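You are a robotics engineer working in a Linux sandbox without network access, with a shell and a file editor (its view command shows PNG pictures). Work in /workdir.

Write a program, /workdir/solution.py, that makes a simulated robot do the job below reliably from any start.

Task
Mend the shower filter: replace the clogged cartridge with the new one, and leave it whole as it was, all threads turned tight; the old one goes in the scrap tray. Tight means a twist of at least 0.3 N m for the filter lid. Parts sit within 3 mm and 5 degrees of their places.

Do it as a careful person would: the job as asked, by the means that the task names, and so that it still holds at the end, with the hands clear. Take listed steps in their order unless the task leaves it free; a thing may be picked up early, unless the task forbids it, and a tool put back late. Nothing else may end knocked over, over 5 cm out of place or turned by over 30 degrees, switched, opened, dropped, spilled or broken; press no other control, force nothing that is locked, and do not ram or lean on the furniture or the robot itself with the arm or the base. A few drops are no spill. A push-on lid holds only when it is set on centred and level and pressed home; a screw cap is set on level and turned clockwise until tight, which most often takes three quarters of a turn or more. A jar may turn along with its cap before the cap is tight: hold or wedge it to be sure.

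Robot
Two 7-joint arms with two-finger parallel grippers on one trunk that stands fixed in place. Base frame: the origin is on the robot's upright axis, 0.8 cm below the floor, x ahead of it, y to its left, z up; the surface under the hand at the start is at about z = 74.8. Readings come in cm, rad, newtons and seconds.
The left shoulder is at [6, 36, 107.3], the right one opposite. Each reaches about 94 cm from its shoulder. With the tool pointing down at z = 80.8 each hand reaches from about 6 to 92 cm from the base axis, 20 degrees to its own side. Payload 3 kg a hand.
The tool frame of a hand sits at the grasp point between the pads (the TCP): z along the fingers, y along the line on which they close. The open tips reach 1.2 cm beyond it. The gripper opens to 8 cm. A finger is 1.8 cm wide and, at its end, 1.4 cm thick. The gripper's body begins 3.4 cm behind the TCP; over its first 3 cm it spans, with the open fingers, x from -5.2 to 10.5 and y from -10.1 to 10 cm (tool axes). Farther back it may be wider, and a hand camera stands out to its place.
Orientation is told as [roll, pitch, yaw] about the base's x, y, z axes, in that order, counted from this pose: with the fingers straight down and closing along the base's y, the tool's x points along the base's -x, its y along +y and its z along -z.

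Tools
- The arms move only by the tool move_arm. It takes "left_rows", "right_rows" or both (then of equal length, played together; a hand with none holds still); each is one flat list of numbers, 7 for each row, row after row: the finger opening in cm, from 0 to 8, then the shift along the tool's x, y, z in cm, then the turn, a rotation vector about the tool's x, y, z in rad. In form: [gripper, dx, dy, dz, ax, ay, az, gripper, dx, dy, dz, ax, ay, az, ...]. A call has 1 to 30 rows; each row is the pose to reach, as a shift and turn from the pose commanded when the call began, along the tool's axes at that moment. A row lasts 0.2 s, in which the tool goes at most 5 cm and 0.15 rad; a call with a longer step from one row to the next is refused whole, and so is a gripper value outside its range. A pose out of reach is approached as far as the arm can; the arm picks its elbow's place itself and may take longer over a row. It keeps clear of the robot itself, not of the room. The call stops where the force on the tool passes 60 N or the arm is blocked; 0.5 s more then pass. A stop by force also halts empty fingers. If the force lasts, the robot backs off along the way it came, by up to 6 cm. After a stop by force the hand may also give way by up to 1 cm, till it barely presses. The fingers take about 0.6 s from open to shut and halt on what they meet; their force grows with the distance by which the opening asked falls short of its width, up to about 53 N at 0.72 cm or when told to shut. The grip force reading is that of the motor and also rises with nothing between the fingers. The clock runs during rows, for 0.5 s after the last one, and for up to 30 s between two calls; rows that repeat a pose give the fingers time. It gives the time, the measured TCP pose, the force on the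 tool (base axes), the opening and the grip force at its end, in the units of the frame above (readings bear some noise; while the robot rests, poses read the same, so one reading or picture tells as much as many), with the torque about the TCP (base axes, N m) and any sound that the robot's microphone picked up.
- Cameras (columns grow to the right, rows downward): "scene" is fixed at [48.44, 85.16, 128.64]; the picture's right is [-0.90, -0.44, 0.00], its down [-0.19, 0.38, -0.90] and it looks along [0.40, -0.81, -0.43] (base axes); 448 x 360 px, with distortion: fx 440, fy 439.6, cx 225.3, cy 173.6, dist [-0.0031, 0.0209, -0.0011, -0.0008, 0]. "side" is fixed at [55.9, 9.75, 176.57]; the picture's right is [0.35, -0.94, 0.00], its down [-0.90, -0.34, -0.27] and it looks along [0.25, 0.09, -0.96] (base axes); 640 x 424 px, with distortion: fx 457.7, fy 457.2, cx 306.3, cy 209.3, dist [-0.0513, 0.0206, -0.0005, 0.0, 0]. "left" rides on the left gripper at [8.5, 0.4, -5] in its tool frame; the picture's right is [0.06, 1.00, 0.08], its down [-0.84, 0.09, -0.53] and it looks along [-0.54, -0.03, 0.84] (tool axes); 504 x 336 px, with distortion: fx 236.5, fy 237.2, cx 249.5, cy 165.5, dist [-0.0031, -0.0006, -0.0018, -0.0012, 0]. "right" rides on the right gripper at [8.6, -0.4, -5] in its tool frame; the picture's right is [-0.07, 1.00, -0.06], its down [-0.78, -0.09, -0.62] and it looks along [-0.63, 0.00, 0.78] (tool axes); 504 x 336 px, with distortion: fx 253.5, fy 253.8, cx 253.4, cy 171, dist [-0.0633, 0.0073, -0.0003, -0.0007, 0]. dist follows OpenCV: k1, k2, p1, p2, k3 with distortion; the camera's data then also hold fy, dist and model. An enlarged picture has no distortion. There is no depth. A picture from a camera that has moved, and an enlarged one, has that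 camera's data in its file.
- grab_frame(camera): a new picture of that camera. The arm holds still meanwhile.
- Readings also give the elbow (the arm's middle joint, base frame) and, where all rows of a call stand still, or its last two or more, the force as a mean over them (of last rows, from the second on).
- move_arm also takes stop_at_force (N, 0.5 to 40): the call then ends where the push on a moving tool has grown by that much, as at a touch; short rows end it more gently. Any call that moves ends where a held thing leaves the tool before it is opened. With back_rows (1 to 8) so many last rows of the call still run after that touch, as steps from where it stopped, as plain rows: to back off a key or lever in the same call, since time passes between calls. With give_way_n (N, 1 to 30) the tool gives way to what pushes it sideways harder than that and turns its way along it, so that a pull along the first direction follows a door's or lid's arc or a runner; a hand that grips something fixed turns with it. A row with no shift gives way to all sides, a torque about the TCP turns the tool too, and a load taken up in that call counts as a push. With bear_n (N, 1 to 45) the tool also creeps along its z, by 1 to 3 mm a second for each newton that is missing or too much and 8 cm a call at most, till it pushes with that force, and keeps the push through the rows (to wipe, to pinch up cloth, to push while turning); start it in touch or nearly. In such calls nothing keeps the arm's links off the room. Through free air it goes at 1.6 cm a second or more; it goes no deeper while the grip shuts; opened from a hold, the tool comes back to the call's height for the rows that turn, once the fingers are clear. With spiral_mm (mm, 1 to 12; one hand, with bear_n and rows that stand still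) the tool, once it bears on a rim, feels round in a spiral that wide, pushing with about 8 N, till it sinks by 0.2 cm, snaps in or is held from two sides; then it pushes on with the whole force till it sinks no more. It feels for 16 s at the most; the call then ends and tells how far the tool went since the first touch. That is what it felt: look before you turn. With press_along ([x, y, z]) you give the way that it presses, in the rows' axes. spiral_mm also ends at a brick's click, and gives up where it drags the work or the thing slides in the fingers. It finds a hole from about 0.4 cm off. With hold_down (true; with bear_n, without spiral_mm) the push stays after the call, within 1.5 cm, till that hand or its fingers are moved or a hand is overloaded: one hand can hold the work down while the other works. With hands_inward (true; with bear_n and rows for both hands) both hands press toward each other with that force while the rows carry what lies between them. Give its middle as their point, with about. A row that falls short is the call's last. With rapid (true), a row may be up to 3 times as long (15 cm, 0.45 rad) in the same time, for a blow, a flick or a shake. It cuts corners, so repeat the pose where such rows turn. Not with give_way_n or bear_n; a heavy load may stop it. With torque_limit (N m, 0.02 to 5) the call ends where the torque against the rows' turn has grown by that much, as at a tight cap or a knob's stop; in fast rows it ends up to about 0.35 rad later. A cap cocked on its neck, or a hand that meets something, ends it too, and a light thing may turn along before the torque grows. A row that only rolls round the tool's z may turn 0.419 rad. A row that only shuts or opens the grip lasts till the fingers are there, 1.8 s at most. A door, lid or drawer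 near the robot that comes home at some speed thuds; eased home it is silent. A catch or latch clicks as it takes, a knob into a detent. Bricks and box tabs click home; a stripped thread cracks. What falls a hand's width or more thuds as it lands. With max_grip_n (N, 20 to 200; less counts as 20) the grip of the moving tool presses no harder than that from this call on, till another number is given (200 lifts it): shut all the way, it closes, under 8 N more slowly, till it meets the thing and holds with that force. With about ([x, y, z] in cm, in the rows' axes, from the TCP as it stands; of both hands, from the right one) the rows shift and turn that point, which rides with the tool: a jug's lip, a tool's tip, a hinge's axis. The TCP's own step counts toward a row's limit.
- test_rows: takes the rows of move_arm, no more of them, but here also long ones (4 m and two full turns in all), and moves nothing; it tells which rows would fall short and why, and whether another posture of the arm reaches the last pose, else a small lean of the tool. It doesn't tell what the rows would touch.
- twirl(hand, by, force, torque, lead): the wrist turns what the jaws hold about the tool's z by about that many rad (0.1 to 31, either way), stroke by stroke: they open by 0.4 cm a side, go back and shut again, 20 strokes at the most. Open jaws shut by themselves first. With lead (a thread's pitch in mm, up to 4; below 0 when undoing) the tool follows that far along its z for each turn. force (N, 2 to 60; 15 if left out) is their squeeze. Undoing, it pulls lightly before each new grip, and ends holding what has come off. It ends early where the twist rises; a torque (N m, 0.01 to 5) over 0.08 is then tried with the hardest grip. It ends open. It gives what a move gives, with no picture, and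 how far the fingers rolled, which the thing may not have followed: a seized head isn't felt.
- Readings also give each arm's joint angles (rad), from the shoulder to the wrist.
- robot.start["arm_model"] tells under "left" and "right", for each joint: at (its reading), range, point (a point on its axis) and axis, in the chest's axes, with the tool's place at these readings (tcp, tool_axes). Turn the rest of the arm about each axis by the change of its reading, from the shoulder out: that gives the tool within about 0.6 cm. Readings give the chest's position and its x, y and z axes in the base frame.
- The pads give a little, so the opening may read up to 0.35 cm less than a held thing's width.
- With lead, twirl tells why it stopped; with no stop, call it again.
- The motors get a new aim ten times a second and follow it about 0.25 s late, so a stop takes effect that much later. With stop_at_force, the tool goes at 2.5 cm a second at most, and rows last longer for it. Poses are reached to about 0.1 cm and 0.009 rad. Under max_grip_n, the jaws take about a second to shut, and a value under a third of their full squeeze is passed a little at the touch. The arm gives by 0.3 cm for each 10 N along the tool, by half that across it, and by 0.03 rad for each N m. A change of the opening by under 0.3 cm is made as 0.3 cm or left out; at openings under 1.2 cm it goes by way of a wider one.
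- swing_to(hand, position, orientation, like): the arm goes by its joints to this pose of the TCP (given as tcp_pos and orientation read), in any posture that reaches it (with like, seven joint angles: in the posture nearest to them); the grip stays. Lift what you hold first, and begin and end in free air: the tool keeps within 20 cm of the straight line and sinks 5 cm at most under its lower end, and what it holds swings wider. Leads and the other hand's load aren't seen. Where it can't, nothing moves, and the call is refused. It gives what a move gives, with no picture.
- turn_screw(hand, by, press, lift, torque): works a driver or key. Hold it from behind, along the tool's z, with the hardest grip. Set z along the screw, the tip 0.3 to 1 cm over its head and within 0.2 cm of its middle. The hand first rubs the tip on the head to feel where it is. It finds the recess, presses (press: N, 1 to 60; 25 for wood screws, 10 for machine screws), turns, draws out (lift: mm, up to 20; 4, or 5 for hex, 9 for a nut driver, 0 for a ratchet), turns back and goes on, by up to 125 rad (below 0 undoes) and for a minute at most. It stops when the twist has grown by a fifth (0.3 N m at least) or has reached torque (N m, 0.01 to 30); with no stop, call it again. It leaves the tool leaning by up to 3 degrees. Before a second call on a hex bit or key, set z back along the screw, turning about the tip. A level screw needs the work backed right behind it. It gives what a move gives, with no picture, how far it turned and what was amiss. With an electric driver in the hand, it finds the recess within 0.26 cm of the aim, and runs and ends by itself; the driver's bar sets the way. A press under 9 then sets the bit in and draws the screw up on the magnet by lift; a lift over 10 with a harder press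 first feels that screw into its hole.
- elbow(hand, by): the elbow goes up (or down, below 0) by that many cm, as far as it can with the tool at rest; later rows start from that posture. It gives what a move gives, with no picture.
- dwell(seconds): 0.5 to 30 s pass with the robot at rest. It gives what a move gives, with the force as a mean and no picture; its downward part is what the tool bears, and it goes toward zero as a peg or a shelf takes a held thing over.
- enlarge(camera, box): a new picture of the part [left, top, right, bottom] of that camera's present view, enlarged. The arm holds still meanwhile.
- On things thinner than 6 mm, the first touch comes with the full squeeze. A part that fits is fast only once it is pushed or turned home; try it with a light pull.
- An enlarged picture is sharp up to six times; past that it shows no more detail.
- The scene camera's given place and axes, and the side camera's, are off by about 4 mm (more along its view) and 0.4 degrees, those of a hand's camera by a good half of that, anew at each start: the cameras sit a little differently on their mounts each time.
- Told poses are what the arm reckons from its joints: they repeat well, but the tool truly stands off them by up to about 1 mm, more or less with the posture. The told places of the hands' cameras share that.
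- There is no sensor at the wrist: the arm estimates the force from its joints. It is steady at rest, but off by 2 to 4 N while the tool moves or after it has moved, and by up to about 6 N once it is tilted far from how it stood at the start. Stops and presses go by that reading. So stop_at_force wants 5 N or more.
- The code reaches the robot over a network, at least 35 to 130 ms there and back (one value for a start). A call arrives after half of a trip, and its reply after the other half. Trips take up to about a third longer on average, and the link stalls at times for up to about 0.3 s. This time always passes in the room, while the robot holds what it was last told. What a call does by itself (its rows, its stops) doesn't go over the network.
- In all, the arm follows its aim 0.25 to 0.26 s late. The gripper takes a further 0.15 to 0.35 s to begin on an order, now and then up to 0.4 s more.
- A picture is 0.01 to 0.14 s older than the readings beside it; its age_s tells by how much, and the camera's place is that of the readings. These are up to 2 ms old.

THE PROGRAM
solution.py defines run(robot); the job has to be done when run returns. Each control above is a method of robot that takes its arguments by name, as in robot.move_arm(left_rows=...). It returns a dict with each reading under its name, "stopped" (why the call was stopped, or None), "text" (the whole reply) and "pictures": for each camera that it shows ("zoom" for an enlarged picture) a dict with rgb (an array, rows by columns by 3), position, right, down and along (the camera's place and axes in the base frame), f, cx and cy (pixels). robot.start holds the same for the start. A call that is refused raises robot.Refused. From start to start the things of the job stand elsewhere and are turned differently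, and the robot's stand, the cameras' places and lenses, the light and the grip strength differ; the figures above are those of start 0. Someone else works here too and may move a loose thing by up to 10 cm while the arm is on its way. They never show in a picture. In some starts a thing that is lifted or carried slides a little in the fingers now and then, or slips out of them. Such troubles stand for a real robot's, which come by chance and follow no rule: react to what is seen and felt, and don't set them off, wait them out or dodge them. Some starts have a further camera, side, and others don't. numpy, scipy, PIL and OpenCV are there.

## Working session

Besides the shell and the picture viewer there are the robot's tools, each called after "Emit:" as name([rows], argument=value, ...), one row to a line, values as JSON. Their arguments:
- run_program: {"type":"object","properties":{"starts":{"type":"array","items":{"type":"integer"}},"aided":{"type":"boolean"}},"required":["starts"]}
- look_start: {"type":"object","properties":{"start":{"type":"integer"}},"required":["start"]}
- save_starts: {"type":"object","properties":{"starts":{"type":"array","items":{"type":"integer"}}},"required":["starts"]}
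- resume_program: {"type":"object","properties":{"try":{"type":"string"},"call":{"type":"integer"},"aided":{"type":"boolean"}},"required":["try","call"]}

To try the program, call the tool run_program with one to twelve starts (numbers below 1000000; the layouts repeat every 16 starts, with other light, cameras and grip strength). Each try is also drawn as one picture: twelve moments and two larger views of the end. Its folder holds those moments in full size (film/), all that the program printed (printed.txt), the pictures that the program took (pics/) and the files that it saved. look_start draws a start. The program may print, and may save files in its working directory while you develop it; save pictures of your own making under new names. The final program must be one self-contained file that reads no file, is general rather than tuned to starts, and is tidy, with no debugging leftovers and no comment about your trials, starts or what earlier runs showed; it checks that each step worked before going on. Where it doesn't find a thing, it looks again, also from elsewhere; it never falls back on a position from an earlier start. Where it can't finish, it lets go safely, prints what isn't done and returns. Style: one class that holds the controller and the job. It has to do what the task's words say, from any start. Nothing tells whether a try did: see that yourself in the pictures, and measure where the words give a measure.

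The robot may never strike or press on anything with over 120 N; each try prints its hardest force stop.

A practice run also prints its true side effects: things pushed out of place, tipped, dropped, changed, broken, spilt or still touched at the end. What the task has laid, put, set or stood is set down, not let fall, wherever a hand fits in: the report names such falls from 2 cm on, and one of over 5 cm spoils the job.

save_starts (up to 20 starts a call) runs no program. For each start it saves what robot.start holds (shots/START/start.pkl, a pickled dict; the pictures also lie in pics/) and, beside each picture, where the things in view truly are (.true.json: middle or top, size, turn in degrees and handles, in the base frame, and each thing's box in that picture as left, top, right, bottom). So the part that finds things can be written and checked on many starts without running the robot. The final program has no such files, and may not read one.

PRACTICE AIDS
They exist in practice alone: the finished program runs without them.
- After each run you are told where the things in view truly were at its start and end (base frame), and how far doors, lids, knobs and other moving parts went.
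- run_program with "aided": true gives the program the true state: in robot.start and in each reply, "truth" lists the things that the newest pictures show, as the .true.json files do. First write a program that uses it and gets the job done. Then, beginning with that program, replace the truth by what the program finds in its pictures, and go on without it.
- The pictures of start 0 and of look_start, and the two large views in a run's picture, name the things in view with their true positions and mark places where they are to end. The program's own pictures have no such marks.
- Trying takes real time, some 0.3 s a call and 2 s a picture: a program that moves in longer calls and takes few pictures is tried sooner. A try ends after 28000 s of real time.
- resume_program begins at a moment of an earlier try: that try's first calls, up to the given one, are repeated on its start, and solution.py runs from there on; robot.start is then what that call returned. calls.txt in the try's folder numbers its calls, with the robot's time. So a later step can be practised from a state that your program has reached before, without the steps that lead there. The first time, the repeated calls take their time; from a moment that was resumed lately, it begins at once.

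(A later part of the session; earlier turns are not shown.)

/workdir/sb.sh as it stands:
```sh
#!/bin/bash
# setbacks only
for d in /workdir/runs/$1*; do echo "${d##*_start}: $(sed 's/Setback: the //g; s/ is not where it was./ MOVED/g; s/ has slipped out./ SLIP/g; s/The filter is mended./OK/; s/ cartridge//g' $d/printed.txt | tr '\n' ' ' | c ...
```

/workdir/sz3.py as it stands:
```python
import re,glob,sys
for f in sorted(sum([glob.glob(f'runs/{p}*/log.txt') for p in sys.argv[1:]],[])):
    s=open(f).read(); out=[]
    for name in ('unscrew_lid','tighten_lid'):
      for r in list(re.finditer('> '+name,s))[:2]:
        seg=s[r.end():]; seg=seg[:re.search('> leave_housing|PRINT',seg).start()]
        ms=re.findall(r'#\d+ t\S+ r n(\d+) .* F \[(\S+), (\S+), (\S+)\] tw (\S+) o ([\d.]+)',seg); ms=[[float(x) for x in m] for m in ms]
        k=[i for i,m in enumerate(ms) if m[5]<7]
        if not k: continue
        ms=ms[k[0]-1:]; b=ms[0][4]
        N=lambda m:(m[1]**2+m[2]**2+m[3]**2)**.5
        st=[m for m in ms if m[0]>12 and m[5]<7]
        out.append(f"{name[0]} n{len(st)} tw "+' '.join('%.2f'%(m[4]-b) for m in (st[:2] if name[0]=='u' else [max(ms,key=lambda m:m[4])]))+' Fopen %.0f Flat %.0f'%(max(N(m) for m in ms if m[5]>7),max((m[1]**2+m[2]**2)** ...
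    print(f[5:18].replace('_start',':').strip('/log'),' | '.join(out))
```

```bash
cd /workdir && cat src/b_vision.py src/c_finding.py
```

```text
    # ---------------------------------------------------------------- matching shapes to pictures

    @staticmethod
    def sample(kind):
        """Outline points and tinted points as (radius, height, angle, view, sort, lifted).

        Angles of -1 and 1 are the limbs as the camera sees them, and 0 faces the camera.
        """
        edges, tints = [], []
        for shape in KINDS[kind].fixed + KINDS[kind].lifted:
            walls, rings, faces = shape
            lifted = shape in KINDS[kind].lifted
            base = SEAT[CARRIES[kind]] if lifted else 0
            for radius, low, high, tint, view in walls:
                heights = np.linspace(low, high, int(np.ceil((high - low) * 1.5)) + 2)[1:-1] + base
                edges += product([radius], heights, [-1, 1], [view], [1], [lifted])
                heights = np.linspace(low, high, 5)[1:-1] + base
                tints += product([radius], heights, [-0.55, 0, 0.55], [view], [tint], [lifted])
            for radius, height, *views in rings:
                for half, view in enumerate(views):
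                    angles = np.linspace(-1, 1, (19 if radius > 1 else 7) + 6 * half)[1::2] + 2 * half
                    edges += product([radius], [height + base], (angles + 2) % 4 - 2, [view], [0], [lifted])
            for radius, height, tint, view in faces:
                tints += product([radius], [height + base], np.arange(-2, 2, 0.5), [view], [tint], [lifted])
        return np.array(edges, np.float32), np.array(tints, np.float32)

    def look(self, hand):
        """Takes a picture and works out its maps of edge directions and of tints."""
        picture = self.robot.grab_frame(camera=hand)['pictures'][hand]
        lens = np.array([[picture['f'], 0, picture['cx']],
                         [0, picture.get('fy', picture['f']), picture['cy']], [0, 0, 1]])
        distortion = np.array(picture.get('dist', [0] * 5), float)
        rgb = cv2.undistort(np.asarray(picture['rgb']), lens, distortion).astype(np.float32)
        edges = []
        level = cv2.GaussianBlur(rgb.mean(2), (0, 0), 8)[..., None] + 25
        for blur, crest in ((2.2, 1), (0.9, 5)):
            smooth = cv2.GaussianBlur(rgb, (0, 0), blur)
            across, down = (cv2.Sobel(smooth, -1, *way) * blur / 8 / level for way in ((1, 0), (0, 1)))
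            power = (across ** 2 + down ** 2).sum(2) + 1e-9
            doubled = np.dstack([(across ** 2 - down ** 2).sum(2), 2 * (across * down).sum(2)])
            power = cv2.dilate(power, np.ones((crest, crest)))
            edges.append(doubled / (power + 0.03 * np.sqrt(power))[..., None])
        shift, turn = self.mounts.get(hand, np.zeros((2, 3))) @ self.axes(self.pose(hand)).T
        place = picture['position'] + shift
        matrix = lens @ Rotation.from_rotvec(turn).apply([picture['right'], picture['down'], picture['along']])
        return SimpleNamespace(rgb=smooth, edges=edges, tints=self.tints(smooth),
                               place=place.astype(np.float32), matrix=matrix.astype(np.float32))

    @staticmethod
    def tints(rgb):
        """How well each pixel goes with each tint."""
        def ramp(value, none, full):
            return np.clip((value - none) / (full - none), 0, 1)

        red, green, blue = cv2.split(rgb)
        cool, ruddy = (blue - red) / (blue + red + 10), (red - green) / (red + green + 10)
        light = rgb.mean(2) / np.median(rgb.mean(2))
        plain = ramp(cool, 0.22, 0.08) * ramp(ruddy, 0.75, 0.55)
        brown = plain * ramp(light, 0.62, 0.47) * ramp(cool, -0.1, -0.25) * ramp(cool + ruddy, -0.02, -0.1)
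        pale = plain * ramp(light, 0.12, 0.25) * ramp(cool, -0.48, -0.32) * ramp(ruddy, 0.26, 0.17)
        return np.dstack([ramp(cool, 0.02, 0.18), brown, pale, plain])

    @staticmethod
    def project(view, points, poses):
        """Pixels, outline directions and visibility of a shape's points, one row for each pose."""
        radius, height, angle, side, sort, lifted = points.T
        axis = poses[:, 3:6] / np.linalg.norm(poses[:, 3:6], axis=1, keepdims=True)
        sight = view.place - poses[:, :3]
        above = (sight * axis).sum(1, keepdims=True)
        front = sight - above * axis
        distance = np.linalg.norm(front, axis=1, keepdims=True) + 1e-6
        front /= distance
        radius = radius * poses[:, 6:7]
        height = (height + lifted * np.maximum(poses[:, 7:8], -0.3)) * poses[:, 6:7]
        limb = np.arccos(np.minimum(radius / distance, 1))
        turn = np.clip(angle, -1, 1) * limb + (angle - np.clip(angle, -1, 1)) * (np.pi - limb)
        cos, sin = np.cos(turn), np.sin(turn)
        foot, axis, front, flank = ((v @ view.matrix.T).T[:, :, None]
                                    for v in (-sight, axis, front, np.cross(axis, front)))
        ray = foot + height * axis + radius * (cos * front + sin * flank)
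        x, y = ray[:2] / np.maximum(ray[2], 0.5)
        tangent = np.where(sort > 0, axis, cos * flank - sin * front)
        rows, columns = view.rgb.shape[:2]
        seen = (side * (above - height) >= 0) & (x > 0) & (y > 0) & (x < columns - 1) & (y < rows - 1)
        return x, y, tangent[0] - x * tangent[2], tangent[1] - y * tangent[2], seen

    def score(self, views, kind, poses, fine):
        """How well each pose agrees with the pictures' edges and tints."""
        poses = np.atleast_2d(poses).astype(np.float32)
        outline, tinted = self.samples[kind]
        wanted, total = tinted[:, 4].astype(int), 0
        for view in views:
            x, y, dx, dy, seen = self.project(view, outline, poses)
            edge = cv2.remap(view.edges[fine], x, y, cv2.INTER_LINEAR)
            along = (edge[..., 0] * (dy * dy - dx * dx) - 2 * edge[..., 1] * dx * dy) / (dx * dx + dy * dy + 1e-9)
            least = (outline[:, 3] == ANY).sum() * (0.8 if fine else 1.2)
            edges = (along * seen).sum(1) / np.maximum(seen.sum(1), least)
            x, y, _, _, seen = self.project(view, tinted, poses)
            wrong = (1 - cv2.remap(view.tints, x, y, cv2.INTER_LINEAR)[:, np.arange(len(wanted)), wanted]) * seen
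            shares = [wrong[:, wanted == tint].sum(1) / np.maximum(seen[:, wanted == tint].sum(1), 8)
                      for tint in set(wanted)]
            total += edges * (0.3 + 0.7 * np.prod(1 - np.square(shares), axis=0))
        return total / len(views)

    def search(self, views, kind, pose, freedoms, effort=1):
        """The shares of the freedoms (a set for each view) that make the pose agree best."""
        count = len(freedoms[0])
        mean, spread = np.zeros(count), np.eye(count)
        for turn in range(18 * effort):
            tries = np.clip(self.random.multivariate_normal(mean, spread, 150 * effort if turn > 1 else 1000), -3, 3)
            merit = sum(self.score([view], kind, pose + tries @ ways, turn >= 5) for view, ways in zip(views, freedoms))
            best = tries[np.argsort(0.002 * (tries ** 2).sum(1) - merit)[:20 * effort]]
            spread = 0.2 * spread + 0.8 * (best - mean).T @ (best - mean) / len(best)
            mean = best.mean(0)
        return mean, float(np.median(merit)) / len(views)

    def fit(self, views, kind, pose, shifts, turns=(), lift=0.3):
        """The best pose near the given one, and its score; shifts, turns and lift tell how near."""
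        freedoms = [np.r_[shift, np.zeros(5)] for shift in shifts]
        for turn in turns:
            sway = np.cross(turn, pose[3:6])
            freedoms.append(np.r_[-sway * KINDS[kind].grip * self.size, sway, 0, 0])
        freedoms += [np.eye(8)[6] * self.size_doubt, np.eye(8)[7] * lift * (kind in CARRIES)]
        freedoms = np.array([way for way in freedoms if way.any()])
        pose = np.r_[pose[:6], self.size, pose[7]]
        fits = []
        for ways in (freedoms, 0.3 * freedoms):  # a wide search alone may settle on a neighbouring edge
            shares, score = self.search(views, kind, pose, [ways] * len(views))
            fits.append((pose + shares @ ways, score))
        pose, score = max(fits, key=SECOND)
        return np.r_[pose[:3], pose[3:6] / np.linalg.norm(pose[3:6]), pose[6], max(pose[7], 0)], score

    @staticmethod
    def postures(kind, heading):
        """The ways in which a thing rests on a flat top, as its axis and the height of its middle."""
        flat = np.array([np.cos(heading), np.sin(heading), 0])
        postures = [(UP, KINDS[kind].height / 2), (flat, KINDS[kind].radius)]
        return postures + [(0.5426 * flat - 0.84 * UP, 2.68)] * (kind == 'lid')  # on its stub and shoulder

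    def rests(self, kind, pose):
        """The poses near that one in which a thing rests flat on the table, the board or the tray."""
        half = KINDS[kind].height / 2
        middle = self.along(pose, half)
        levels = [0] if any(np.linalg.norm(middle[:2] - spot) < 3.5 for spot in self.bare) else [0, BOARD, TRAY_FLOOR]
        rests = []
        for (axis, height), level in product(self.postures(kind, np.arctan2(pose[4], pose[3])), levels):
            drop = middle[2] - self.table - level - height * self.size
            if abs(drop) < 1.5 and (self.upright(pose) if axis is UP else axis @ pose[3:6] > np.cos(0.3)):
                for lift in {pose[7], max(pose[7] + drop, 0) if kind in CARRIES and abs(drop) > 0.5 else pose[7]}:
                    rests.append((abs(drop), np.r_[middle - drop * UP - axis * half * self.size, axis, pose[6], lift]))
        return rests

    def fit_resting(self, views, kind, pose, doubt):
        """Fits a thing at rest: flat on what bears it, unless the pictures clearly say otherwise."""
        shifts = np.diag([doubt, doubt, 0.4])
        free, score = self.fit(views, kind, pose, shifts, 0.08 * null_space([pose[3:6]]).T)
        fits = [(score - (0.22 / len(views) if self.rests(kind, free) else 0.08), free, score)]
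        for drop, start in self.rests(kind, pose) or self.rests(kind, free):
            flat, score = self.fit(views, kind, start, shifts * [1, 1, 0.15], [0.08 * UP])
            fits.append((score - 0.07 * np.sqrt(drop), flat, score))
        return max(fits, key=FIRST)[1:]

    @staticmethod
    def upright(pose):
        return pose[5] > np.cos(0.12)

    def along(self, pose, height):
        """The point of a thing's axis at that height over its foot."""
        return pose[:3] + pose[3:6] * height * self.size

    # ---------------------------------------------------------------- finding things

    def guesses(self, kind, spots):
        """Batches of poses in which a thing may have come to rest with its middle over these spots."""
        shape = KINDS[kind]
        postures = [(UP, shape.height / 2 + level) for level in (-BOARD / 3, 2 * BOARD / 3)]
        for heading in np.arange(0, np.pi if kind in ('old', 'new') else 2 * np.pi, np.pi / 12):
            postures += self.postures(kind, heading)[1:]
        for axis, height in postures:
            foot = (self.table + BOARD / 3) * UP + (height * UP - axis * shape.height / 2) * self.size
            yield np.pad(spots, ((0, 0), (0, 6))) + np.r_[foot, axis, self.size, 0]
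        if kind in SEAT and self.body != 'filter':
            perch = self.along(self.things[self.body], KINDS[self.body].height - 1)
            poses = np.r_[perch, UP, self.size, 0] + self.random.normal(size=(3000, 8)) * [1, 1, 1, 0.25, 0.25, 0, 0, 0]
            poses[:, 3:6] /= np.linalg.norm(poses[:, 3:6], axis=1, keepdims=True)
            yield poses

    def candidates(self, views, kind, spots):
        """The likeliest poses of a thing, apart from where other things are, as (score, kind, pose)."""
        batches = list(self.guesses(kind, np.array(list(spots), float)))
        batches += [batches[0] + lift * np.eye(8)[7] for lift in LIFTS.get(kind, ())]
        poses = np.vstack(batches)
        scores = np.concatenate([self.score(views, kind, batch, False) for batch in batches])
        scores[poses[:, 5] < 1] *= 0.8
        middles = poses[:, :3] + poses[:, 3:6] * KINDS[kind].height / 2 * self.size
        low = middles[:, 2] < self.table + RIM
        for other, pose in self.things.items():
            for height in np.linspace(2, KINDS[other].height - 2, 4):
                scores[low & (np.hypot(*(middles - self.along(pose, height)).T[:2]) < 3.5)] = -1
        for _ in range(6):
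            best = np.argmax(scores)
            pose, score = self.fit_resting(views, kind, poses[best], 0.6)
            yield score * (1 if self.upright(pose) else 0.9) * (1 if low[best] and kind != 'housing' else 0.8), kind, pose
            alike = poses[:, 3:6] @ poses[best, 3:6] > 0.7
            scores[alike & (np.linalg.norm(middles - middles[best], axis=1) < 2.5)] = -1

    def inspect(self, place, kinds):
        """The kind and pose that agree best with views of a place from two sides, after their score."""
        views = [self.overlook(place, side) for side in (-1, 1)]
        spots = place + np.array(list(product(np.arange(-4, 4.1, 0.5), repeat=2)))
        score, kind, pose = max((found for kind in kinds for found in self.candidates(views, kind, spots)), key=FIRST)
        if kind in CARRIES and self.fit_resting(views, CARRIES[kind], pose, 0.6)[1] > score:
            score = 0  # the part on its own
        return score, kind, pose

    def find(self, kinds, surveys):
        """Finds one thing that is of one of these kinds and notes its pose; gives the kind."""
        seen, visited, best = [], [], (0, None, None)
        for view, kind in product(surveys, kinds):
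            seen += self.candidates([view], kind, product(range(*SEARCH_X), view.place[1] + np.arange(-32, 33)))
        for score, kind, pose in sorted(seen, key=FIRST, reverse=True):
            if score < FAINT or best[0] > CLEAR or len(visited) == 4:
                break
            place = self.along(pose, KINDS[kind].height / 2)[:2]
            if all(np.linalg.norm(place - other) > 3 for other in visited):
                visited.append(place)
                best = max(best, self.inspect(place, kinds), key=FIRST)
        score, kind, pose = best
        if score < ENOUGH.get(kind, SURE):
            return None
        self.things[kind] = pose
        return kind

    def find_tray(self, views):
        """Finds the red tray, and makes sure of it from close by."""
        for view in views:
            rough = self.red_box(view)
            close = None if rough is None else self.red_box(self.overlook(rough))
            if close is not None:
                self.tray = close
                return 'tray'
        return None

    def red_box(self, view):
        """The middle of a red patch of the tray's size that lies wholly in the picture."""
        cell = 0.25
        x, y = np.meshgrid(np.arange(*SEARCH_X, cell), np.arange(*SEARCH_Y, cell))
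        level = np.full_like(x, self.table + (BOARD + TRAY_RIM) / 2)
        ray = ((np.dstack([x, y, level]) - view.place) @ view.matrix.T).astype(np.float32)
        plan = cv2.remap(view.rgb, ray[..., :2] / np.maximum(ray[..., 2:], 0.5), None, cv2.INTER_LINEAR)
        redness = (plan[..., 0] - plan[..., 1]) / (plan[..., 0] + plan[..., 1] + 10)
        seen = cv2.erode(plan.any(2).astype(np.uint8), np.ones((5, 5))) > 0
        for excess in (0.15, 0.2, 0.11, 0.26):
            red = (redness > np.median(redness[seen]) + excess).astype(np.uint8)
            red = cv2.morphologyEx(red, cv2.MORPH_OPEN, np.ones((5, 5)))
            for patch in cv2.findContours(red, cv2.RETR_EXTERNAL, cv2.CHAIN_APPROX_NONE)[0]:
                middle, sides, _ = cv2.minAreaRect(patch)
                short, long = np.sort(sides) * cell
                whole = seen[patch[:, 0, 1], patch[:, 0, 0]].all()
                if whole and 7 < short < 15 and 11 < long < 19 and cv2.contourArea(patch) > 0.6 * np.prod(sides):
                    return np.array(middle) * cell + (SEARCH_X[0], SEARCH_Y[0])
        return None

    def take_stock(self):
        """Finds the housing, the loose parts and the tray, looking from elsewhere if need be."""
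        surveys = []

        def seek(name, finder):
            for index, vantage in enumerate(VANTAGES):
                if index == len(surveys):
                    if index:
                        self.let_go()
                    for hand in SIDE:
                        self.rest(hand, vantage)
                    surveys.append([self.look(hand) for hand in SIDE])
                found = finder(surveys[index])
                if found:
                    return found
            raise RuntimeError(f'the {name} is not to be seen')

        self.things = {}
        states = STATES[self.stage:self.stage + 2] if self.mounts else ['filter']
        self.body = seek('housing', lambda views: self.find(states, views))
        if self.body != 'filter':
            seek('lid', lambda views: self.find(['lid'], views))
        if self.stage <= 2 and self.body != 'loaded':
            seek('new cartridge', lambda views: self.find(['new'], views))
        if self.stage == 1 and self.body == 'housing':
            seek('old cartridge', lambda views: self.find(['old'], views))
        if self.stage <= 1:
            seek('tray', self.find_tray)

    def confirm(self, hand, kind, close=False):
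        """Looks whether a thing is still about where it was, and notes its pose."""
        doubt, least = (0.35, LIKELY) if close else (0.6, SURE)
        pose, score = self.fit_resting([self.look(hand)], kind, self.things[kind], doubt)
        if score < least:
            raise RuntimeError(f'the {NAMES[kind]} is not where it was')
        self.things[kind] = pose
        return pose

    def calibrate(self):
        """Works out how each camera truly sits, and the filter's size, from three views by each hand."""
        self.mounts, pose = {}, self.things['filter']
        views, freedoms = [], []
        of_filter = np.diag([0.4, 0.4, 0.05, 0, 0, 0, 0.008, 0.2])[[0, 1, 2, 6, 7]]
        for (index, hand), (turn, lean) in product(enumerate(SIDE), [(-1.2, 0), (1.2, 0), (0.8, 0.7)]):
            yaw = self.mid_yaw(hand, pose) + SIDE[hand] * turn
            place = self.along(pose, 12) - 6 * np.r_[np.cos(yaw), np.sin(yaw), 0] if lean else self.along(pose, 16.3)
            self.travel(hand, np.r_[place, yaw, 0, lean])
            views.append(self.look(hand))
            axes, ways = self.axes(self.pose(hand)).T, np.zeros((2, 2, 3, 8))
            ways[index, 0, :, :3] = -axes
            ways[index, 1, :, :6] = np.c_[np.cross(pose[:3] - views[-1].place, axes), np.cross(UP, axes)]
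            of_arm = SIDE[hand] * ARM_DOUBT * np.eye(8)[:2]
            freedoms.append(np.r_[(ways * MOUNT_DOUBT[..., None]).reshape(-1, 8), of_arm, of_filter])
        shares, _ = max((self.search(views, 'filter', pose, freedoms, effort=3) for _ in range(2)), key=SECOND)
        for view, ways in zip(views, freedoms):
            if self.fit([view], 'filter', pose + shares @ ways, 0.1 * np.eye(3))[1] < SURE:
                raise RuntimeError('the views of the filter do not agree')
        self.mounts = dict(zip(SIDE, shares[:12].reshape(2, 2, 3) * MOUNT_DOUBT))
        self.things['filter'] = pose + shares[-5:] @ of_filter
        self.size = self.things['filter'][6]
```

```bash
cd /workdir && grep -n "def work_lid_off" -A32 src_055/f_twohands.py; grep -n "def draw_off" -A22 src_055/f_twohands.py; cat devtail.py | head -80; cat build.sh; cat ed.py
```

```text
89:    def work_lid_off(self, rest):
90-        """Takes off a lid that may stick, stroke by stroke, trying it with a light pull after each."""
91-        for end, _ in self.held_twisting(1):
92-            self.follow('right', [end], turn=0.06)
93-            gap = (self.pose('right') - self.pose('left'))[2]
94-            self.nudge('right', rise=0.6)
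95-            if (self.pose('right') - self.pose('left'))[2] > gap + 0.45:
96-                self.draw_off(rest)
97-                return self.set_aside(self.lid_place())
98-            self.nudge('right', rise=-0.6)
99-        raise RuntimeError('the lid does not come off')
100-
101-    def draw_off(self, rest):
102-        """Lifts the gripped part clear of the held housing, and lets go of that."""
103-        tool = self.pose('right')
104-        depth = KINDS[rest].height - SEAT[CARRIES[self.body]] - self.things[self.body][7]
105-        self.take_off(rest)
106-        self.nudge('right', rise=depth * self.size + 2)
107-        self.watch_load()
108-        self.carry(tool + [3, -7, 0, 0, 0, 0])
109-        self.leave_housing()
110-
111-    def tighten_lid(self):
112-        """Turns till the twist is well over what is asked, or the pads slip under a good one.
113-
114-        Tells whether that came about with the lid down on its seat. A cocked lid is not forced.
115-        """
116-        snug, tight = 0, False
117-        for end, bias in self.held_twisting(-1):
118-            limit = TIGHT if self.things['filter'][7] < THREAD / 2 else SNUG
119-            self.follow('right', [end], turn=0.05, torque_limit=SNUG)
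120-            twists = [self.twist() - bias]
121-            while min(twists[-2:]) < limit and self.pose('right')[3] > end[3] + 0.03 and len(twists) < 40:
101:    def draw_off(self, rest):
102-        """Lifts the gripped part clear of the held housing, and lets go of that."""
103-        tool = self.pose('right')
104-        depth = KINDS[rest].height - SEAT[CARRIES[self.body]] - self.things[self.body][7]
105-        self.take_off(rest)
106-        self.nudge('right', rise=depth * self.size + 2)
107-        self.watch_load()
108-        self.carry(tool + [3, -7, 0, 0, 0, 0])
109-        self.leave_housing()
110-
111-    def tighten_lid(self):
112-        """Turns till the twist is well over what is asked, or the pads slip under a good one.
113-
114-        Tells whether that came about with the lid down on its seat. A cocked lid is not forced.
115-        """
116-        snug, tight = 0, False
117-        for end, bias in self.held_twisting(-1):
118-            limit = TIGHT if self.things['filter'][7] < THREAD / 2 else SNUG
119-            self.follow('right', [end], turn=0.05, torque_limit=SNUG)
120-            twists = [self.twist() - bias]
121-            while min(twists[-2:]) < limit and self.pose('right')[3] > end[3] + 0.03 and len(twists) < 40:
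122-                self.nudge('right', yaw=-0.03)
123-                twists.append(self.twist() - bias)


# ======== development wrapper
import time as _time, traceback as _tb, builtins as _b, pickle as _pk, sys as _sys
_log=open('log.txt','w'); _depth=[0]; _truth={}; _n=[0]; _M=[0]; _data=[]
def L(*a): _log.write(' '*_depth[0]+' '.join(map(str,a))+'\n'); _log.flush()
def print(*a): L('PRINT',*a); _b.print(f'[{_n[0]}]',*a)
def F(x):
    if isinstance(x,np.ndarray): return '['+' '.join('%.2f'%v for v in x.ravel()[:9])+']'
    if isinstance(x,(float,np.floating)): return '%.2f'%x
    if isinstance(x,(tuple,list)): return '('+','.join(F(v) for v in x[:4])+')'
    if isinstance(x,SimpleNamespace): return '<>'
    return str(x)[:60] if not callable(x) else x.__name__
_NAME={'lid':'filter lid','new':'new cartridge','old':'clogged cartridge'}
def TR(kind):
    t=_truth.get(_NAME.get(kind,'filter housing'))
    s='' if not t else f"truth@{t['n']} {t['centre'][:2]} foot {t['foot_top_z'][0]} tilt {t['tilt']} yaw {t['yaw']}"
    if kind in CARRIES:
        t=_truth.get(_NAME[CARRIES[kind]])
        if t: s+=f" | part@{t['n']} foot {t['foot_top_z'][0]} yaw {t['yaw']}"
    return s
class _Spy:
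    def __init__(s,r): s.r=r; s.start=r.start; s.Refused=r.Refused; s.note(r.start)
    def note(s,r):
        for t in r.get('truth') or []:
            if 'centre' in t: _truth[t['name']]=dict(t,n=_n[0])
    def grab_frame(s,camera):
        r=s.r.grab_frame(camera=camera); _n[0]+=1; s.note(r); L(f'#{_n[0]} pic',camera)
        p=dict(r['pictures'][camera]); p['rgb']=cv2.imencode('.png',np.asarray(p['rgb']))[1]; m=_M[0]
        _data.append(dict(n=_n[0],hand=camera,pic=p,truth=dict(_truth),tool=m.pose(camera),jaws=m.reading[camera+'_opening'],table=m.table,size=m.size,mount=m.mounts.get(camera),fits=[])); return r
    def move_arm(s,**k):
        r=s.r.move_arm(**k); _n[0]+=1; s.note(r); h='left' if 'left_rows' in k else 'right'
        extra=[l for l in r['text'].split('\n') if not l.startswith(('left_','right_','chest','t:')) and 'joints allow' not in l and 'stopped in' not in l]
        L(f"#{_n[0]} t{r['t']} {h[0]} n{len(k[h+'_rows'])//7}",r[h+'_tcp_pos'],r[h+'_orientation'],'F',r[h+'_force'],'tw %.2f'%((r['right_moment'][2]-r['left_moment'][2])/2),'o',r[h+'_opening'],(r['stopped'] or '')[:90],*[e[:120] for e in extra])
        return r
def _wrap(name,kindarg=None):
    f=getattr(FilterMender,name)
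    def g(self,*a,**k):
        quiet=_sys._getframe(1).f_code.co_name=='candidates' or (name=='fit' and _sys._getframe(1).f_code.co_name=='fit_resting')
        if quiet: return f(self,*a,**k)
        if kindarg is None: L('>',name,*map(F,a))
        _depth[0]+=1
        try: r=f(self,*a,**k)
        finally: _depth[0]-=1
        if kindarg is not None: L('=',name,a[kindarg],F(r),TR(a[kindarg])); _data[-1]['fits'].append((a[1],np.array(a[2]),r[0].copy(),_sys._getframe(1).f_code.co_name))
        elif name in('calibrate','get_ready'): L('=',name,{h:F(m*[[1],[100]]) for h,m in self.mounts.items()},'table',F(self.table),'size %.3f'%self.size,F(self.things.get('filter')),TR('filter'),_truth['new cartridge']['size'] if _truth else '')
        elif name=='take_stock': L('= stock',self.body,{k:F(p) for k,p in self.things.items()},F(self.tray),{k:(t['centre'],t['tilt']) for k,t in _truth.items()})
        elif r is not None and name in('spin_lid','red_box','find'): L('=',name,F(r))
        return r
    g.__name__=name; setattr(FilterMender,name,g)
for _m in 'get_ready open_filter discard_old insert_new close_filter put_back take_stock calibrate find red_box take set_down release let_go hold_housing leave_housing unscrew_lid tighten_lid remove_lid put_on press_home pull_old lift'.split(): _wrap(_m)
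_wrap('fit_resting',1); _wrap('fit',1)
_cand=FilterMender.candidates
def _c(self,views,kind,spots):
    r=sorted(_cand(self,views,kind,spots),key=lambda c:-c[0]); L('cand',len(views),kind,*['%.2f %s %d|'%(s,self.along(p,KINDS[k].height/2).round(1),np.degrees(np.arccos(p[5]))) for s,k,p in r[:3]]); return r
FilterMender.candidates=_c
def _hook(m): pass
def run(robot):
    t=_time.time(); m=FilterMender(_Spy(robot)); _M[0]=m; _hook(m)
    try: m.mend()
    except Exception: L(_tb.format_exc()); raise
    finally: _pk.dump(_data[:200],open('data.pkl','wb')); L('real',round(_time.time()-t),'cpu',round(_time.process_time()))
#!/bin/bash
cd /workdir; cat src/*.py > final.py
if [ "$1" = final ]; then cp final.py solution.py; else cat final.py devtail.py $1 > solution.py; fi
python3 -m py_compile solution.py && wc -l final.py
def sub(f,a,b):
    import glob; f=glob.glob('/workdir/src/'+f+'*')[0] if len(f)==1 else f
    s=open(f).read(); assert s.count(a)==1,(f,a,s.count(a)); open(f,'w').write(s.replace(a,b))
def method(f,name,text):
    import glob,re; f=glob.glob('/workdir/src/'+f+'*')[0]; s=open(f).read()
    m=re.search(r'(    @staticmethod\n)?    def '+name+r'\(.*?(?=^    (def |@|# -)|^def |\Z)',s,re.S|re.M); assert m,name
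    open(f,'w').write(s[:m.start()]+(text.strip('\n')+'\n\n' if text else '')+s[m.end():])
```

```bash
cd /workdir && cat lg.sh; ls runs | tail -13; grep -n "> insert_new" runs/056_start136/log.txt | head -3; n=$(grep -n "> put_on new" runs/056_start136/log.txt | head -1 | cut -d: -f1); sed -n "$((n+22)),$((n+62))p" runs/056_start136/log.txt | cut -c1-190
```

```text
#!/bin/bash
# lg.sh RUN from to : compact log between call numbers
awk -v a=$2 -v b=$3 '{if(match($0,/^ *#[0-9]+/)){s=substr($0,RSTART,RLENGTH); gsub(/[ #]/,"",s); n=s+0} if(n>=a&&n<=b)print}' /workdir/runs/$1*/log.txt | sed -E 's/stopped in row ([0-9]+) \([a-z]+ hand\): the (force|torque).*/STOP\1 \2/; s/, / /g; s/^ +//; s/ 0.00 0.00 1.00 / UP /' | cut -c1-${4:-150}
055_start120
056_start115
056_start117
056_start120
056_start126
056_start127
056_start129
056_start131
056_start132
056_start134
056_start135
056_start136
056_start137
612:> insert_new
697:> insert_new
745:> insert_new
  #420 t962.4 l n23 [66.48, 0.22, 87.44] [-0.002, -0.149, -0.297] F [1.4, -0.8, -0.6] tw -0.03 o 3.98 stopped in row 8 (left hand): the force on the tool changed by as much as was asked; the
  #421 t963.7 l n24 [66.5, 0.21, 87.44] [-0.002, -0.149, -0.297] F [1.6, -1.0, -0.9] tw -0.04 o 3.98 stopped in row 4 (left hand): the force on the tool changed by as much as was asked; the 
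  #422 t965.6 l n24 [66.55, 0.18, 87.35] [-0.004, -0.155, -0.295] F [1.4, -2.1, -1.7] tw -0.01 o 3.98 stopped in row 7 (left hand): the force on the tool changed by as much as was asked; the
  #423 t968.0 l n24 [66.56, 0.21, 87.26] [0.002, -0.155, -0.297] F [0.9, -1.2, -1.9] tw 0.01 o 3.98 stopped in row 9 (left hand): the force on the tool changed by as much as was asked; the c
  #424 t969.2 l n3 [66.52, 0.25, 88.12] [0.003, -0.147, -0.297] F [0.7, -1.1, -3.7] tw 0.08 o 3.98 
  #425 t969.9 l n1 [66.29, 0.41, 88.16] [0.003, -0.147, -0.297] F [0.7, -0.6, -3.3] tw 0.03 o 3.98 
  #426 t971.5 l n19 [66.37, 0.35, 87.25] [0.002, -0.157, -0.297] F [0.7, -1.3, -2.5] tw -0.02 o 3.98 stopped in row 5 (left hand): the force on the tool changed by as much as was asked; the 
  #427 t972.8 l n24 [66.32, 0.37, 87.26] [0.002, -0.155, -0.297] F [0.8, -0.9, -2.7] tw -0.01 o 3.98 stopped in row 4 (left hand): the force on the tool changed by as much as was asked; the 
  #428 t976.4 l n24 [66.69, 0.26, 85.64] [-0.008, -0.169, -0.297] F [2.0, -0.6, -2.2] tw 0.03 o 3.97 stopped in row 15 (left hand): the force on the tool changed by as much as was asked; the
  #429 t979.9 l n24 [67.06, 0.08, 85.53] [-0.007, -0.183, -0.293] F [1.1, -1.5, -1.3] tw -0.04 o 3.97 stopped in row 15 (left hand): the force on the tool changed by as much as was asked; th
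  #430 t983.4 l n24 [67.04, 0.07, 85.46] [-0.004, -0.176, -0.295] F [0.7, -2.8, -1.0] tw -0.01 o 3.97 stopped in row 14 (left hand): the force on the tool changed by as much as was asked; th
 #431 t984.1 l n1 [67.04, 0.07, 85.59] [0.0, -0.166, -0.293] F [1.0, -3.2, -4.3] tw 0.03 o 3.97 
 > release loaded [67.25 -0.01 73.38 0.00 0.00 1.00 0.90 4.70]
  #432 t985.7 l n3 [67.04, 0.07, 85.59] [0.0, -0.166, -0.293] F [1.4, -3.2, -3.0] tw 0.06 o 7.95 
  #433 pic left
  = fit loaded ([67.31 0.17 73.32 0.00 0.00 1.00 0.90 5.00],0.17) truth@433 [65.9, 0.4] foot 73.4 tilt 0 yaw -45.0 | part@433 foot 78.4 yaw 62.0
  #434 pic left
  = fit_resting loaded ([65.70 0.42 73.20 0.23 -0.05 0.97 0.90 4.86],0.30) truth@434 [65.9, 0.4] foot 73.4 tilt 0 yaw -45.0 | part@434 foot 78.4 yaw 62.0
  #435 t987.4 l n4 [67.03, 0.11, 91.6] [0.0, -0.166, -0.295] F [2.0, -2.5, -1.0] tw -0.02 o 7.95 
 > press_home
  > take loaded [60.12 6.00]
   #436 t992.8 l n24 [67.22, 0.12, 95.45] [0.002, -0.188, -2.307] F [0.4, -1.4, -1.5] tw 0.02 o 7.95 
   #437 t996.4 l n15 [67.28, 0.05, 85.69] [0.002, -0.201, 2.934] F [0.2, -0.8, -1.0] tw -0.02 o 7.95 
   #438 pic left
   = fit_resting loaded ([65.95 0.42 73.48 0.00 0.00 1.00 0.90 4.54],0.40) truth@438 [65.9, 0.4] foot 73.4 tilt 0 yaw -45.0 | part@438 foot 78.4 yaw 62.0
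   #439 t997.4 l n1 [65.98, 0.43, 84.67] [0.002, -0.199, 2.925] F [1.5, -1.1, -1.7] tw 0.00 o 7.95 
   #440 t998.8 l n10 [65.92, 0.4, 84.0] [0.002, -0.2, 2.925] F [0.8, -0.4, -1.9] tw -0.04 o 7.95 stopped in row 4 (left hand): the force on the tool changed by as much as was asked; the c
   #441 t1000.2 l n20 [65.96, 0.41, 83.99] [0.0, -0.194, 2.925] F [0.6, -1.4, -2.0] tw -0.03 o 7.95 stopped in row 4 (left hand): the force on the tool changed by as much as was asked; the c
PRINT Setback: the fingers met something over the housing.
> let_go
 #442 t1005.5 l n24 [63.87, 16.37, 100.11] [-0.007, -0.094, -1.588] F [0.6, -1.8, -0.9] tw -0.06 o 7.95 
 #443 t1010.1 l n20 [62.03, 31.01, 104.48] [0.004, 0.002, -0.002] F [0.6, -0.9, -1.4] tw -0.04 o 7.95 
> take_stock
 #444 t1012.1 r n7 [58.99, -17.02, 104.39] [-0.005, -0.002, 0.0] F [0.5, -1.1, -0.1] tw -0.10 o 8.0 
 #445 t1014.1 l n7 [58.96, 17.01, 104.37] [-0.002, 0.0, 0.002] F [-1.3, -1.1, -1.3] tw -0.15 o 7.95 
 #446 pic right
 #447 pic left
 > find (housing,loaded) (<>,<>)
  cand 1 housing 0.31 [66.   0.3 77.1] 0| 0.26 [71.   5.3 75.9] 90| 0.21 [ 64.3 -20.1  77. ] 0|
  cand 1 loaded 0.30 [66.6 -0.1 78.1] 0| 0.27 [69.6  3.9 78.5] 9| 0.26 [67.6  0.9 78.1] 0|
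  cand 1 housing 0.28 [65.8  0.4 77. ] 0| 0.27 [74.   0.7 76. ] 90| 0.23 [61.1  4.5 76.2] 7|
```

```bash
cd /workdir && ./lg.sh 056_start136 403 421 150; ./sb.sh 056_start136 | cut -c1-150 | head -20
```

```text
#403 pic right
= fit old ([83.05 -21.45 74.98 0.00 -0.00 1.00 0.90 0.00],0.42) truth@403 [83.2 -21.4] foot 74.9 tilt 0 yaw -62.0
#404 pic right
= fit_resting old ([83.08 -21.40 75.00 UP 0.90 0.00],0.42) truth@404 [83.2 -21.4] foot 74.9 tilt 0 yaw -62.0
#405 t934.3 r n4 [83.11 -21.46 88.3] [0.003 -0.62 1.269] F [-0.1 -3.1 2.3] tw -0.10 o 8.0 
#406 t939.5 r n23 [80.04 -22.03 95.43] [0.0 -0.004 0.187] F [0.9 -1.7 0.9] tw -0.10 o 8.0 
#407 pic right
> red_box <>
= red_box [82.98 -21.51]
= fit_resting old ([83.15 -21.45 75.02 UP 0.90 0.00],0.49) truth@407 [83.2 -21.4] foot 74.9 tilt 0 yaw -62.0
> insert_new
> put_on new
> take new [66.40 0.35]
#408 t942.8 r n12 [62.07 -30.97 104.4] [0.004 0.003 0.002] F [0.9 -2.0 0.9] tw -0.01 o 8.0 
#409 t946.1 l n13 [81.4 13.14 87.88] [-0.002 -0.15 -0.292] F [0.1 -0.3 -4.1] tw -0.04 o 8.0 
#410 pic left
= fit_resting new ([81.43 13.19 74.55 UP 0.90 0.00],0.49) truth@410 [81.4 13.1] foot 74.5 tilt 0 yaw 65.0
#411 t947.2 l n1 [81.41 13.22 86.27] [-0.002 -0.15 -0.293] F [-0.7 -1.3 -1.8] tw 0.00 o 8.0 
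#412 t949.8 l n10 [81.43 13.24 81.7] [0.0 -0.15 -0.293] F [2.1 -2.6 -3.7] tw -0.05 o 8.0 
#413 pic left
= fit_resting new ([81.41 13.17 74.57 UP 0.90 0.00],0.48) truth@413 [81.4 13.1] foot 74.5 tilt 0 yaw 65.0
#414 t952.4 l n3 [81.38 13.19 81.7] [0.005 -0.15 -0.299] F [2.1 -2.2 -3.2] tw 0.01 o 4.0 
> lift
#415 t953.5 l n3 [81.45 13.16 83.32] [0.005 -0.152 -0.299] F [1.5 -1.4 -4.0] tw 0.03 o 3.98 
#416 pic left
= fit new ([81.47 13.16 76.25 -0.00 -0.00 1.00 0.90 0.00],0.43) truth@416 [81.4 13.1] foot 76.2 tilt 0 yaw 65.0
= fit new ([81.45 13.16 76.24 0.00 -0.01 1.00 0.90 0.00],0.44) truth@416 [81.4 13.1] foot 76.2 tilt 0 yaw 65.0
#417 t959.1 l n24 [66.39 0.46 89.69] [-0.002 -0.149 -0.297] F [0.6 -2.2 -2.8] tw -0.04 o 3.98 
#418 pic left
= fit new ([66.42 0.45 82.61 UP 0.90 0.00],0.43) truth@418 [66.4 0.4] foot 82.5 tilt 0 yaw 65.0
= fit new ([66.40 0.45 82.60 0.01 -0.00 1.00 0.90 0.00],0.44) truth@418 [66.4 0.4] foot 82.5 tilt 0 yaw 65.0
= fit flank ([66.49 0.27 73.38 UP 0.90 0.00],0.42) truth@418 [66.4 0.2] foot 73.4 tilt 0 yaw -44.0
#419 t960.2 l n1 [66.47 0.24 89.68] [-0.002 -0.149 -0.297] F [0.4 -2.5 -2.7] tw -0.03 o 3.98 
#420 t962.4 l n23 [66.48 0.22 87.44] [-0.002 -0.149 -0.297] F [1.4 -0.8 -0.6] tw -0.03 o 3.98 STOP8 force
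#421 t963.7 l n24 [66.5 0.21 87.44] [-0.002 -0.149 -0.297] F [1.6 -1.0 -0.9] tw -0.04 o 3.98 STOP4 force
136: [173] lid is still on its thread. [232] lid is still on its thread. [274] filter MOVED [341] old has slid to the fingertips. [441] fingers met so
```

```bash
cd /workdir && cat sz2.py; python3 sz2.py 056 | cut -c1-260
```

```text
import re,glob,sys,collections
o=[]
for f in sorted(sum([glob.glob(f'runs/{p}*/log.txt') for p in sys.argv[1:]],[])):
    s=open(f).read(); sz=re.search(r'= get_ready.*size ([\d.]+)',s)
    if not sz or '> pull_old' not in s: continue
    seg=s[s.index('> pull_old'):]; seg=seg[:seg.find('= fit old')]
    ms=[m for m in re.findall(r'#\d+ t\S+ r n(\d+) \[\S+, \S+, (\S+)\].* F \[(\S+), (\S+), (\S+)\].* o ([\d.]+)',seg) if float(m[5])<5]
    a=' '.join(('w' if int(m[0])>5 else '')+str(-round(float(m[4])-float(ms[0][4]))) for m in ms[1:])
    b=''
    r=re.search(r'= fit new .*\n *= fit flank .* foot (\S+)',s)
    if r:
        seg=s[r.end():]; seg=seg[:seg.find('>')]
        b=' '.join('%.1f'%((float(m[0])-float(r[1]))/float(sz[1])-8)+('S' if m[1] else '') for m in re.findall(r'#\d+ t\S+ \w n\d+ \[\S+, \S+, (\S+)\].* o [\d.]+ (stopped)?',seg)[1:14])
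    o.append((sz[1],f[5:18].replace('_start',':').strip('/log'),a,'||',b))
for x in sorted(o): print(*x)
0.878 056:115 9 10 9 9 8 8 8 8 2 2 2 2 || 7.6S 6.0S 5.8S 5.5S 5.2S 4.9S 4.7S 1.7S 1.7S 1.9
0.878 056:131 7 9 9 8 8 8 9 8 3 2 2 2 || 6.4S 5.8S 4.1S 1.6S 1.6S 1.6S 1.6S 1.6
0.900 056:120 11 13 w2 11 11 13 w0 12 w0 11 10 2 3 1 2 || 7.7S 7.7S 7.6S 7.6S 8.5 8.6 7.6S 7.6S 2.3 1.6S 1.6 1.6
0.900 056:136 8 15 w0 -3 9 17 w3 13 15 w0 11 15 w0 11 -1 || 7.6S 7.6S 7.5S 7.4S 8.4 8.4 7.4S 7.4S 5.6S 5.5S 5.4S 5.5
0.928 056:127 4 4 5 5 5 5 4 4 4 1 0 0 || 6.7S 2.1 1.4S 1.4S 1.4S 1.4S 1.6
0.941 056:126 10 17 w0 8 16 w-2 8 16 w-1 7 16 w1 10 18 w-1 -1 -1 0 || 7.7S 7.7S 7.7S 7.6S 8.5 8.5 7.6S 7.6S 2.5 1.8S 1.5 1.5
0.950 056:135 13 w0 12 16 w1 12 w2 12 w0 12 w3 12 w1 12 w2 12 w2 13 w2 3 3 4 || 7.4S 7.4S 1.5 1.5S 1.5S 1.6
0.974 056:129 11 18 w2 13 19 w3 14 w4 13 w2 13 19 w3 14 w4 15 w3 3 6 4 || 7.6S 7.6S 1.4 1.4S 1.4S 1.4
0.976 056:137 10 17 w0 12 18 w-1 9 16 w1 9 17 w-2 10 18 w0 0 1 2 || 1.5S 1.5S 1.5S 1.5S 1.5
1.004 056:132 11 19 w-1 11 20 w-1 11 20 w1 7 16 w0 10 20 w2 12 20 w2 3 || 7.6S 7.6S 7.5S 7.4S 8.2 8.2 7.4S 7.4S 1.4 1.4 1.4
1.008 056:134 10 17 w0 15 w-1 10 19 w0 14 w2 13 w2 12 w2 14 w-1 13 w-4 2 1 2 || 1.3S 1.3S 1.3S 1.3S 1.4
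1.014 056:117 8 8 8 9 8 7 7 8 7 3 3 3 4 || 1.5S 1.5S 1.5S 1.4S 1.5
```

```bash
cd /workdir && ./lg.sh 056_start136 447 500 200 | grep -v "^#.* n[0-9]* " | grep -v "cand 1\|pic\|cand 2 lid" | head -50; cat runs/056_start136/printed.txt | head -30; cat hook_work.py
```

```text
> find (housing,loaded) (<>,<>)
cand 2 housing 0.37 [65.9  0.4 77.2] 0| 0.09 [67.   1.8 75.9] 90| 0.09 [67.  -4.  77.6] 13|
cand 2 loaded 0.42 [66.   0.3 78.3] 4| 0.13 [67.1 -3.8 79.2] 7| 0.10 [70.3  1.8 79.3] 0|
= fit_resting new ([65.22 0.76 73.40 UP 0.90 4.90],0.06) truth@452 [66.2 0.3] foot 78.4 tilt 7 yaw 62.0
= find loaded
> find (lid) (<>,<>)
= find lid
= stock loaded {'loaded': '[65.70 0.39 73.66 0.07 -0.02 1.00 0.90 4.90]' 'lid': '[64.60 -20.09 73.45 UP 0.90 0.00]'} [83.02 -21.47] {'new cartridge': ([66.2 0.3 83.0] 7) 'filter lid': ([64.6 -20.0 76.
> insert_new
> press_home
= fit_resting loaded ([65.22 0.60 73.74 0.12 -0.03 0.99 0.90 4.60],0.48) truth@460 [65.9 0.4] foot 73.4 tilt 0 yaw -45.0 | part@460 foot 78.4 yaw 62.0
PRINT Setback: the new cartridge is not in its seat.
> let_go
> take_stock
> find (housing,loaded) (<>,<>)
cand 2 housing 0.35 [65.9  0.4 77.1] 0| 0.11 [66.6 -2.9 76.2] 90| 0.09 [68.  -3.8 75.9] 90|
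cand 2 loaded 0.42 [66.1  0.3 78.3] 3| 0.35 [66.3  0.8 77.1] 5| 0.13 [67.2 -4.1 79.2] 10|
= fit_resting new ([66.00 0.14 73.39 UP 0.90 4.84],0.04) truth@479 [66.3 0.2] foot 78.4 tilt 7 yaw 62.0
= find loaded
> find (lid) (<>,<>)
= find lid
= stock loaded {'loaded': '[65.81 0.41 73.58 0.06 -0.03 1.00 0.90 4.84]' 'lid': '[64.60 -20.05 73.44 UP 0.90 0.00]'} [83.02 -21.47] {'new cartridge': ([66.3 0.2 82.9] 7) 'filter lid': ([64.6 -20.0 76.
> insert_new
> press_home
= fit_resting loaded ([66.74 -0.08 73.36 UP 0.90 4.99],0.30) truth@487 [65.9 0.3] foot 73.4 tilt 0 yaw -45.0 | part@487 foot 78.4 yaw 62.0
PRINT Setback: the new cartridge is not in its seat.
> let_go
> take_stock
[173] Setback: the lid is still on its thread.
[232] Setback: the lid is still on its thread.
[274] Setback: the filter is not where it was.
[341] Setback: the old cartridge has slid to the fingertips.
[441] Setback: the fingers met something over the housing.
[469] Setback: the new cartridge is not in its seat.
[497] Setback: the new cartridge is not in its seat.
[524] Setback: the new cartridge is not in its seat.
[558] Setback: the housing is not where it was.
[591] Setback: the new cartridge is not in its seat.
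[618] Setback: the new cartridge is not in its seat.
[645] Setback: the new cartridge is not in its seat.
[671] Setback: the new cartridge is not in its seat.
[697] Setback: the new cartridge is not in its seat.
[724] Setback: the new cartridge is not in its seat.
[754] Setback: the new cartridge is not in its seat.
[755] Not done: seating the new cartridge, screwing the lid tight, putting the filter back.
def _hook(m):
    m.spun=True; t=m.tighten_lid; n=[0]
    def tl():
        r=t(); n[0]+=1; print('tighten',r,m.things['filter'][7]); return r and n[0]>1
    m.tighten_lid=tl
```

```bash
cd /workdir && python3 sz3.py 056 | cut -c1-220; grep -n "> hold_housing" runs/056_start120/log.txt; n=$(grep -n "> hold_housing" runs/056_start120/log.txt | head -1 | cut -d: -f1); cat runs/056_start120/printed.txt
```

```text
056:115 u n20 tw -0.12 -0.07 Fopen 3 Flat 5 | u n1 tw -0.71 Fopen 2 Flat 5 | t n19 tw 1.06 Fopen 4 Flat 7
056:117 u n20 tw 0.05 -0.06 Fopen 5 Flat 8 | t n24 tw 1.37 Fopen 5 Flat 5
056:120 u n19 tw -0.05 -0.01 Fopen 4 Flat 4 | u n42 tw -1.66 -0.10 Fopen 34 Flat 18 | t n18 tw 1.44 Fopen 5 Flat 8
056:126 u n24 tw 0.18 0.03 Fopen 4 Flat 4 | t n24 tw 1.41 Fopen 5 Flat 5
056:127 u n14 tw 0.05 0.03 Fopen 3 Flat 6 | t n29 tw 1.09 Fopen 9 Flat 22
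056:129 u n15 tw -0.10 -0.05 Fopen 4 Flat 5 | t n19 tw 1.21 Fopen 5 Flat 8
056:131 u n20 tw -0.27 -0.26 Fopen 5 Flat 6 | t n19 tw 1.24 Fopen 5 Flat 6
056:132 u n20 tw -0.02 -0.09 Fopen 3 Flat 7 | t n21 tw 1.14 Fopen 4 Flat 5
056:134 u n22 tw -0.08 -0.12 Fopen 6 Flat 9 | u n2 tw -1.76 -0.02 Fopen 5 Flat 6 | t n20 tw 1.63 Fopen 6 Flat 8
056:135 u n21 tw -0.26 -0.20 Fopen 2 Flat 4 | u n1 tw -1.42 Fopen 2 Flat 3 | t n22 tw 1.16 Fopen 2 Flat 6
056:136 u n19 tw -0.14 -0.22 Fopen 6 Flat 7 | u n2 tw -1.23 -0.21 Fopen 5 Flat 6
056:137 u n21 tw 0.03 0.12 Fopen 2 Flat 7 | u n1 tw -1.66 Fopen 2 Flat 6 | t n20 tw 1.31 Fopen 2 Flat 5
117:   > hold_housing
288:   > hold_housing
599:   > hold_housing
743:   > hold_housing
831:   > hold_housing
1212:  > hold_housing
1396:  > hold_housing
[185] Setback: the lid is still on its thread.
[469] Setback: the lid does not come off.
[578] Setback: the lid is still on its thread.
[632] Setback: the lid is still on its thread.
[675] Setback: the filter is not where it was.
[710] Setback: the lid has slipped out.
[814] Setback: the lid is not where it was.
[1090] The filter is mended.
```

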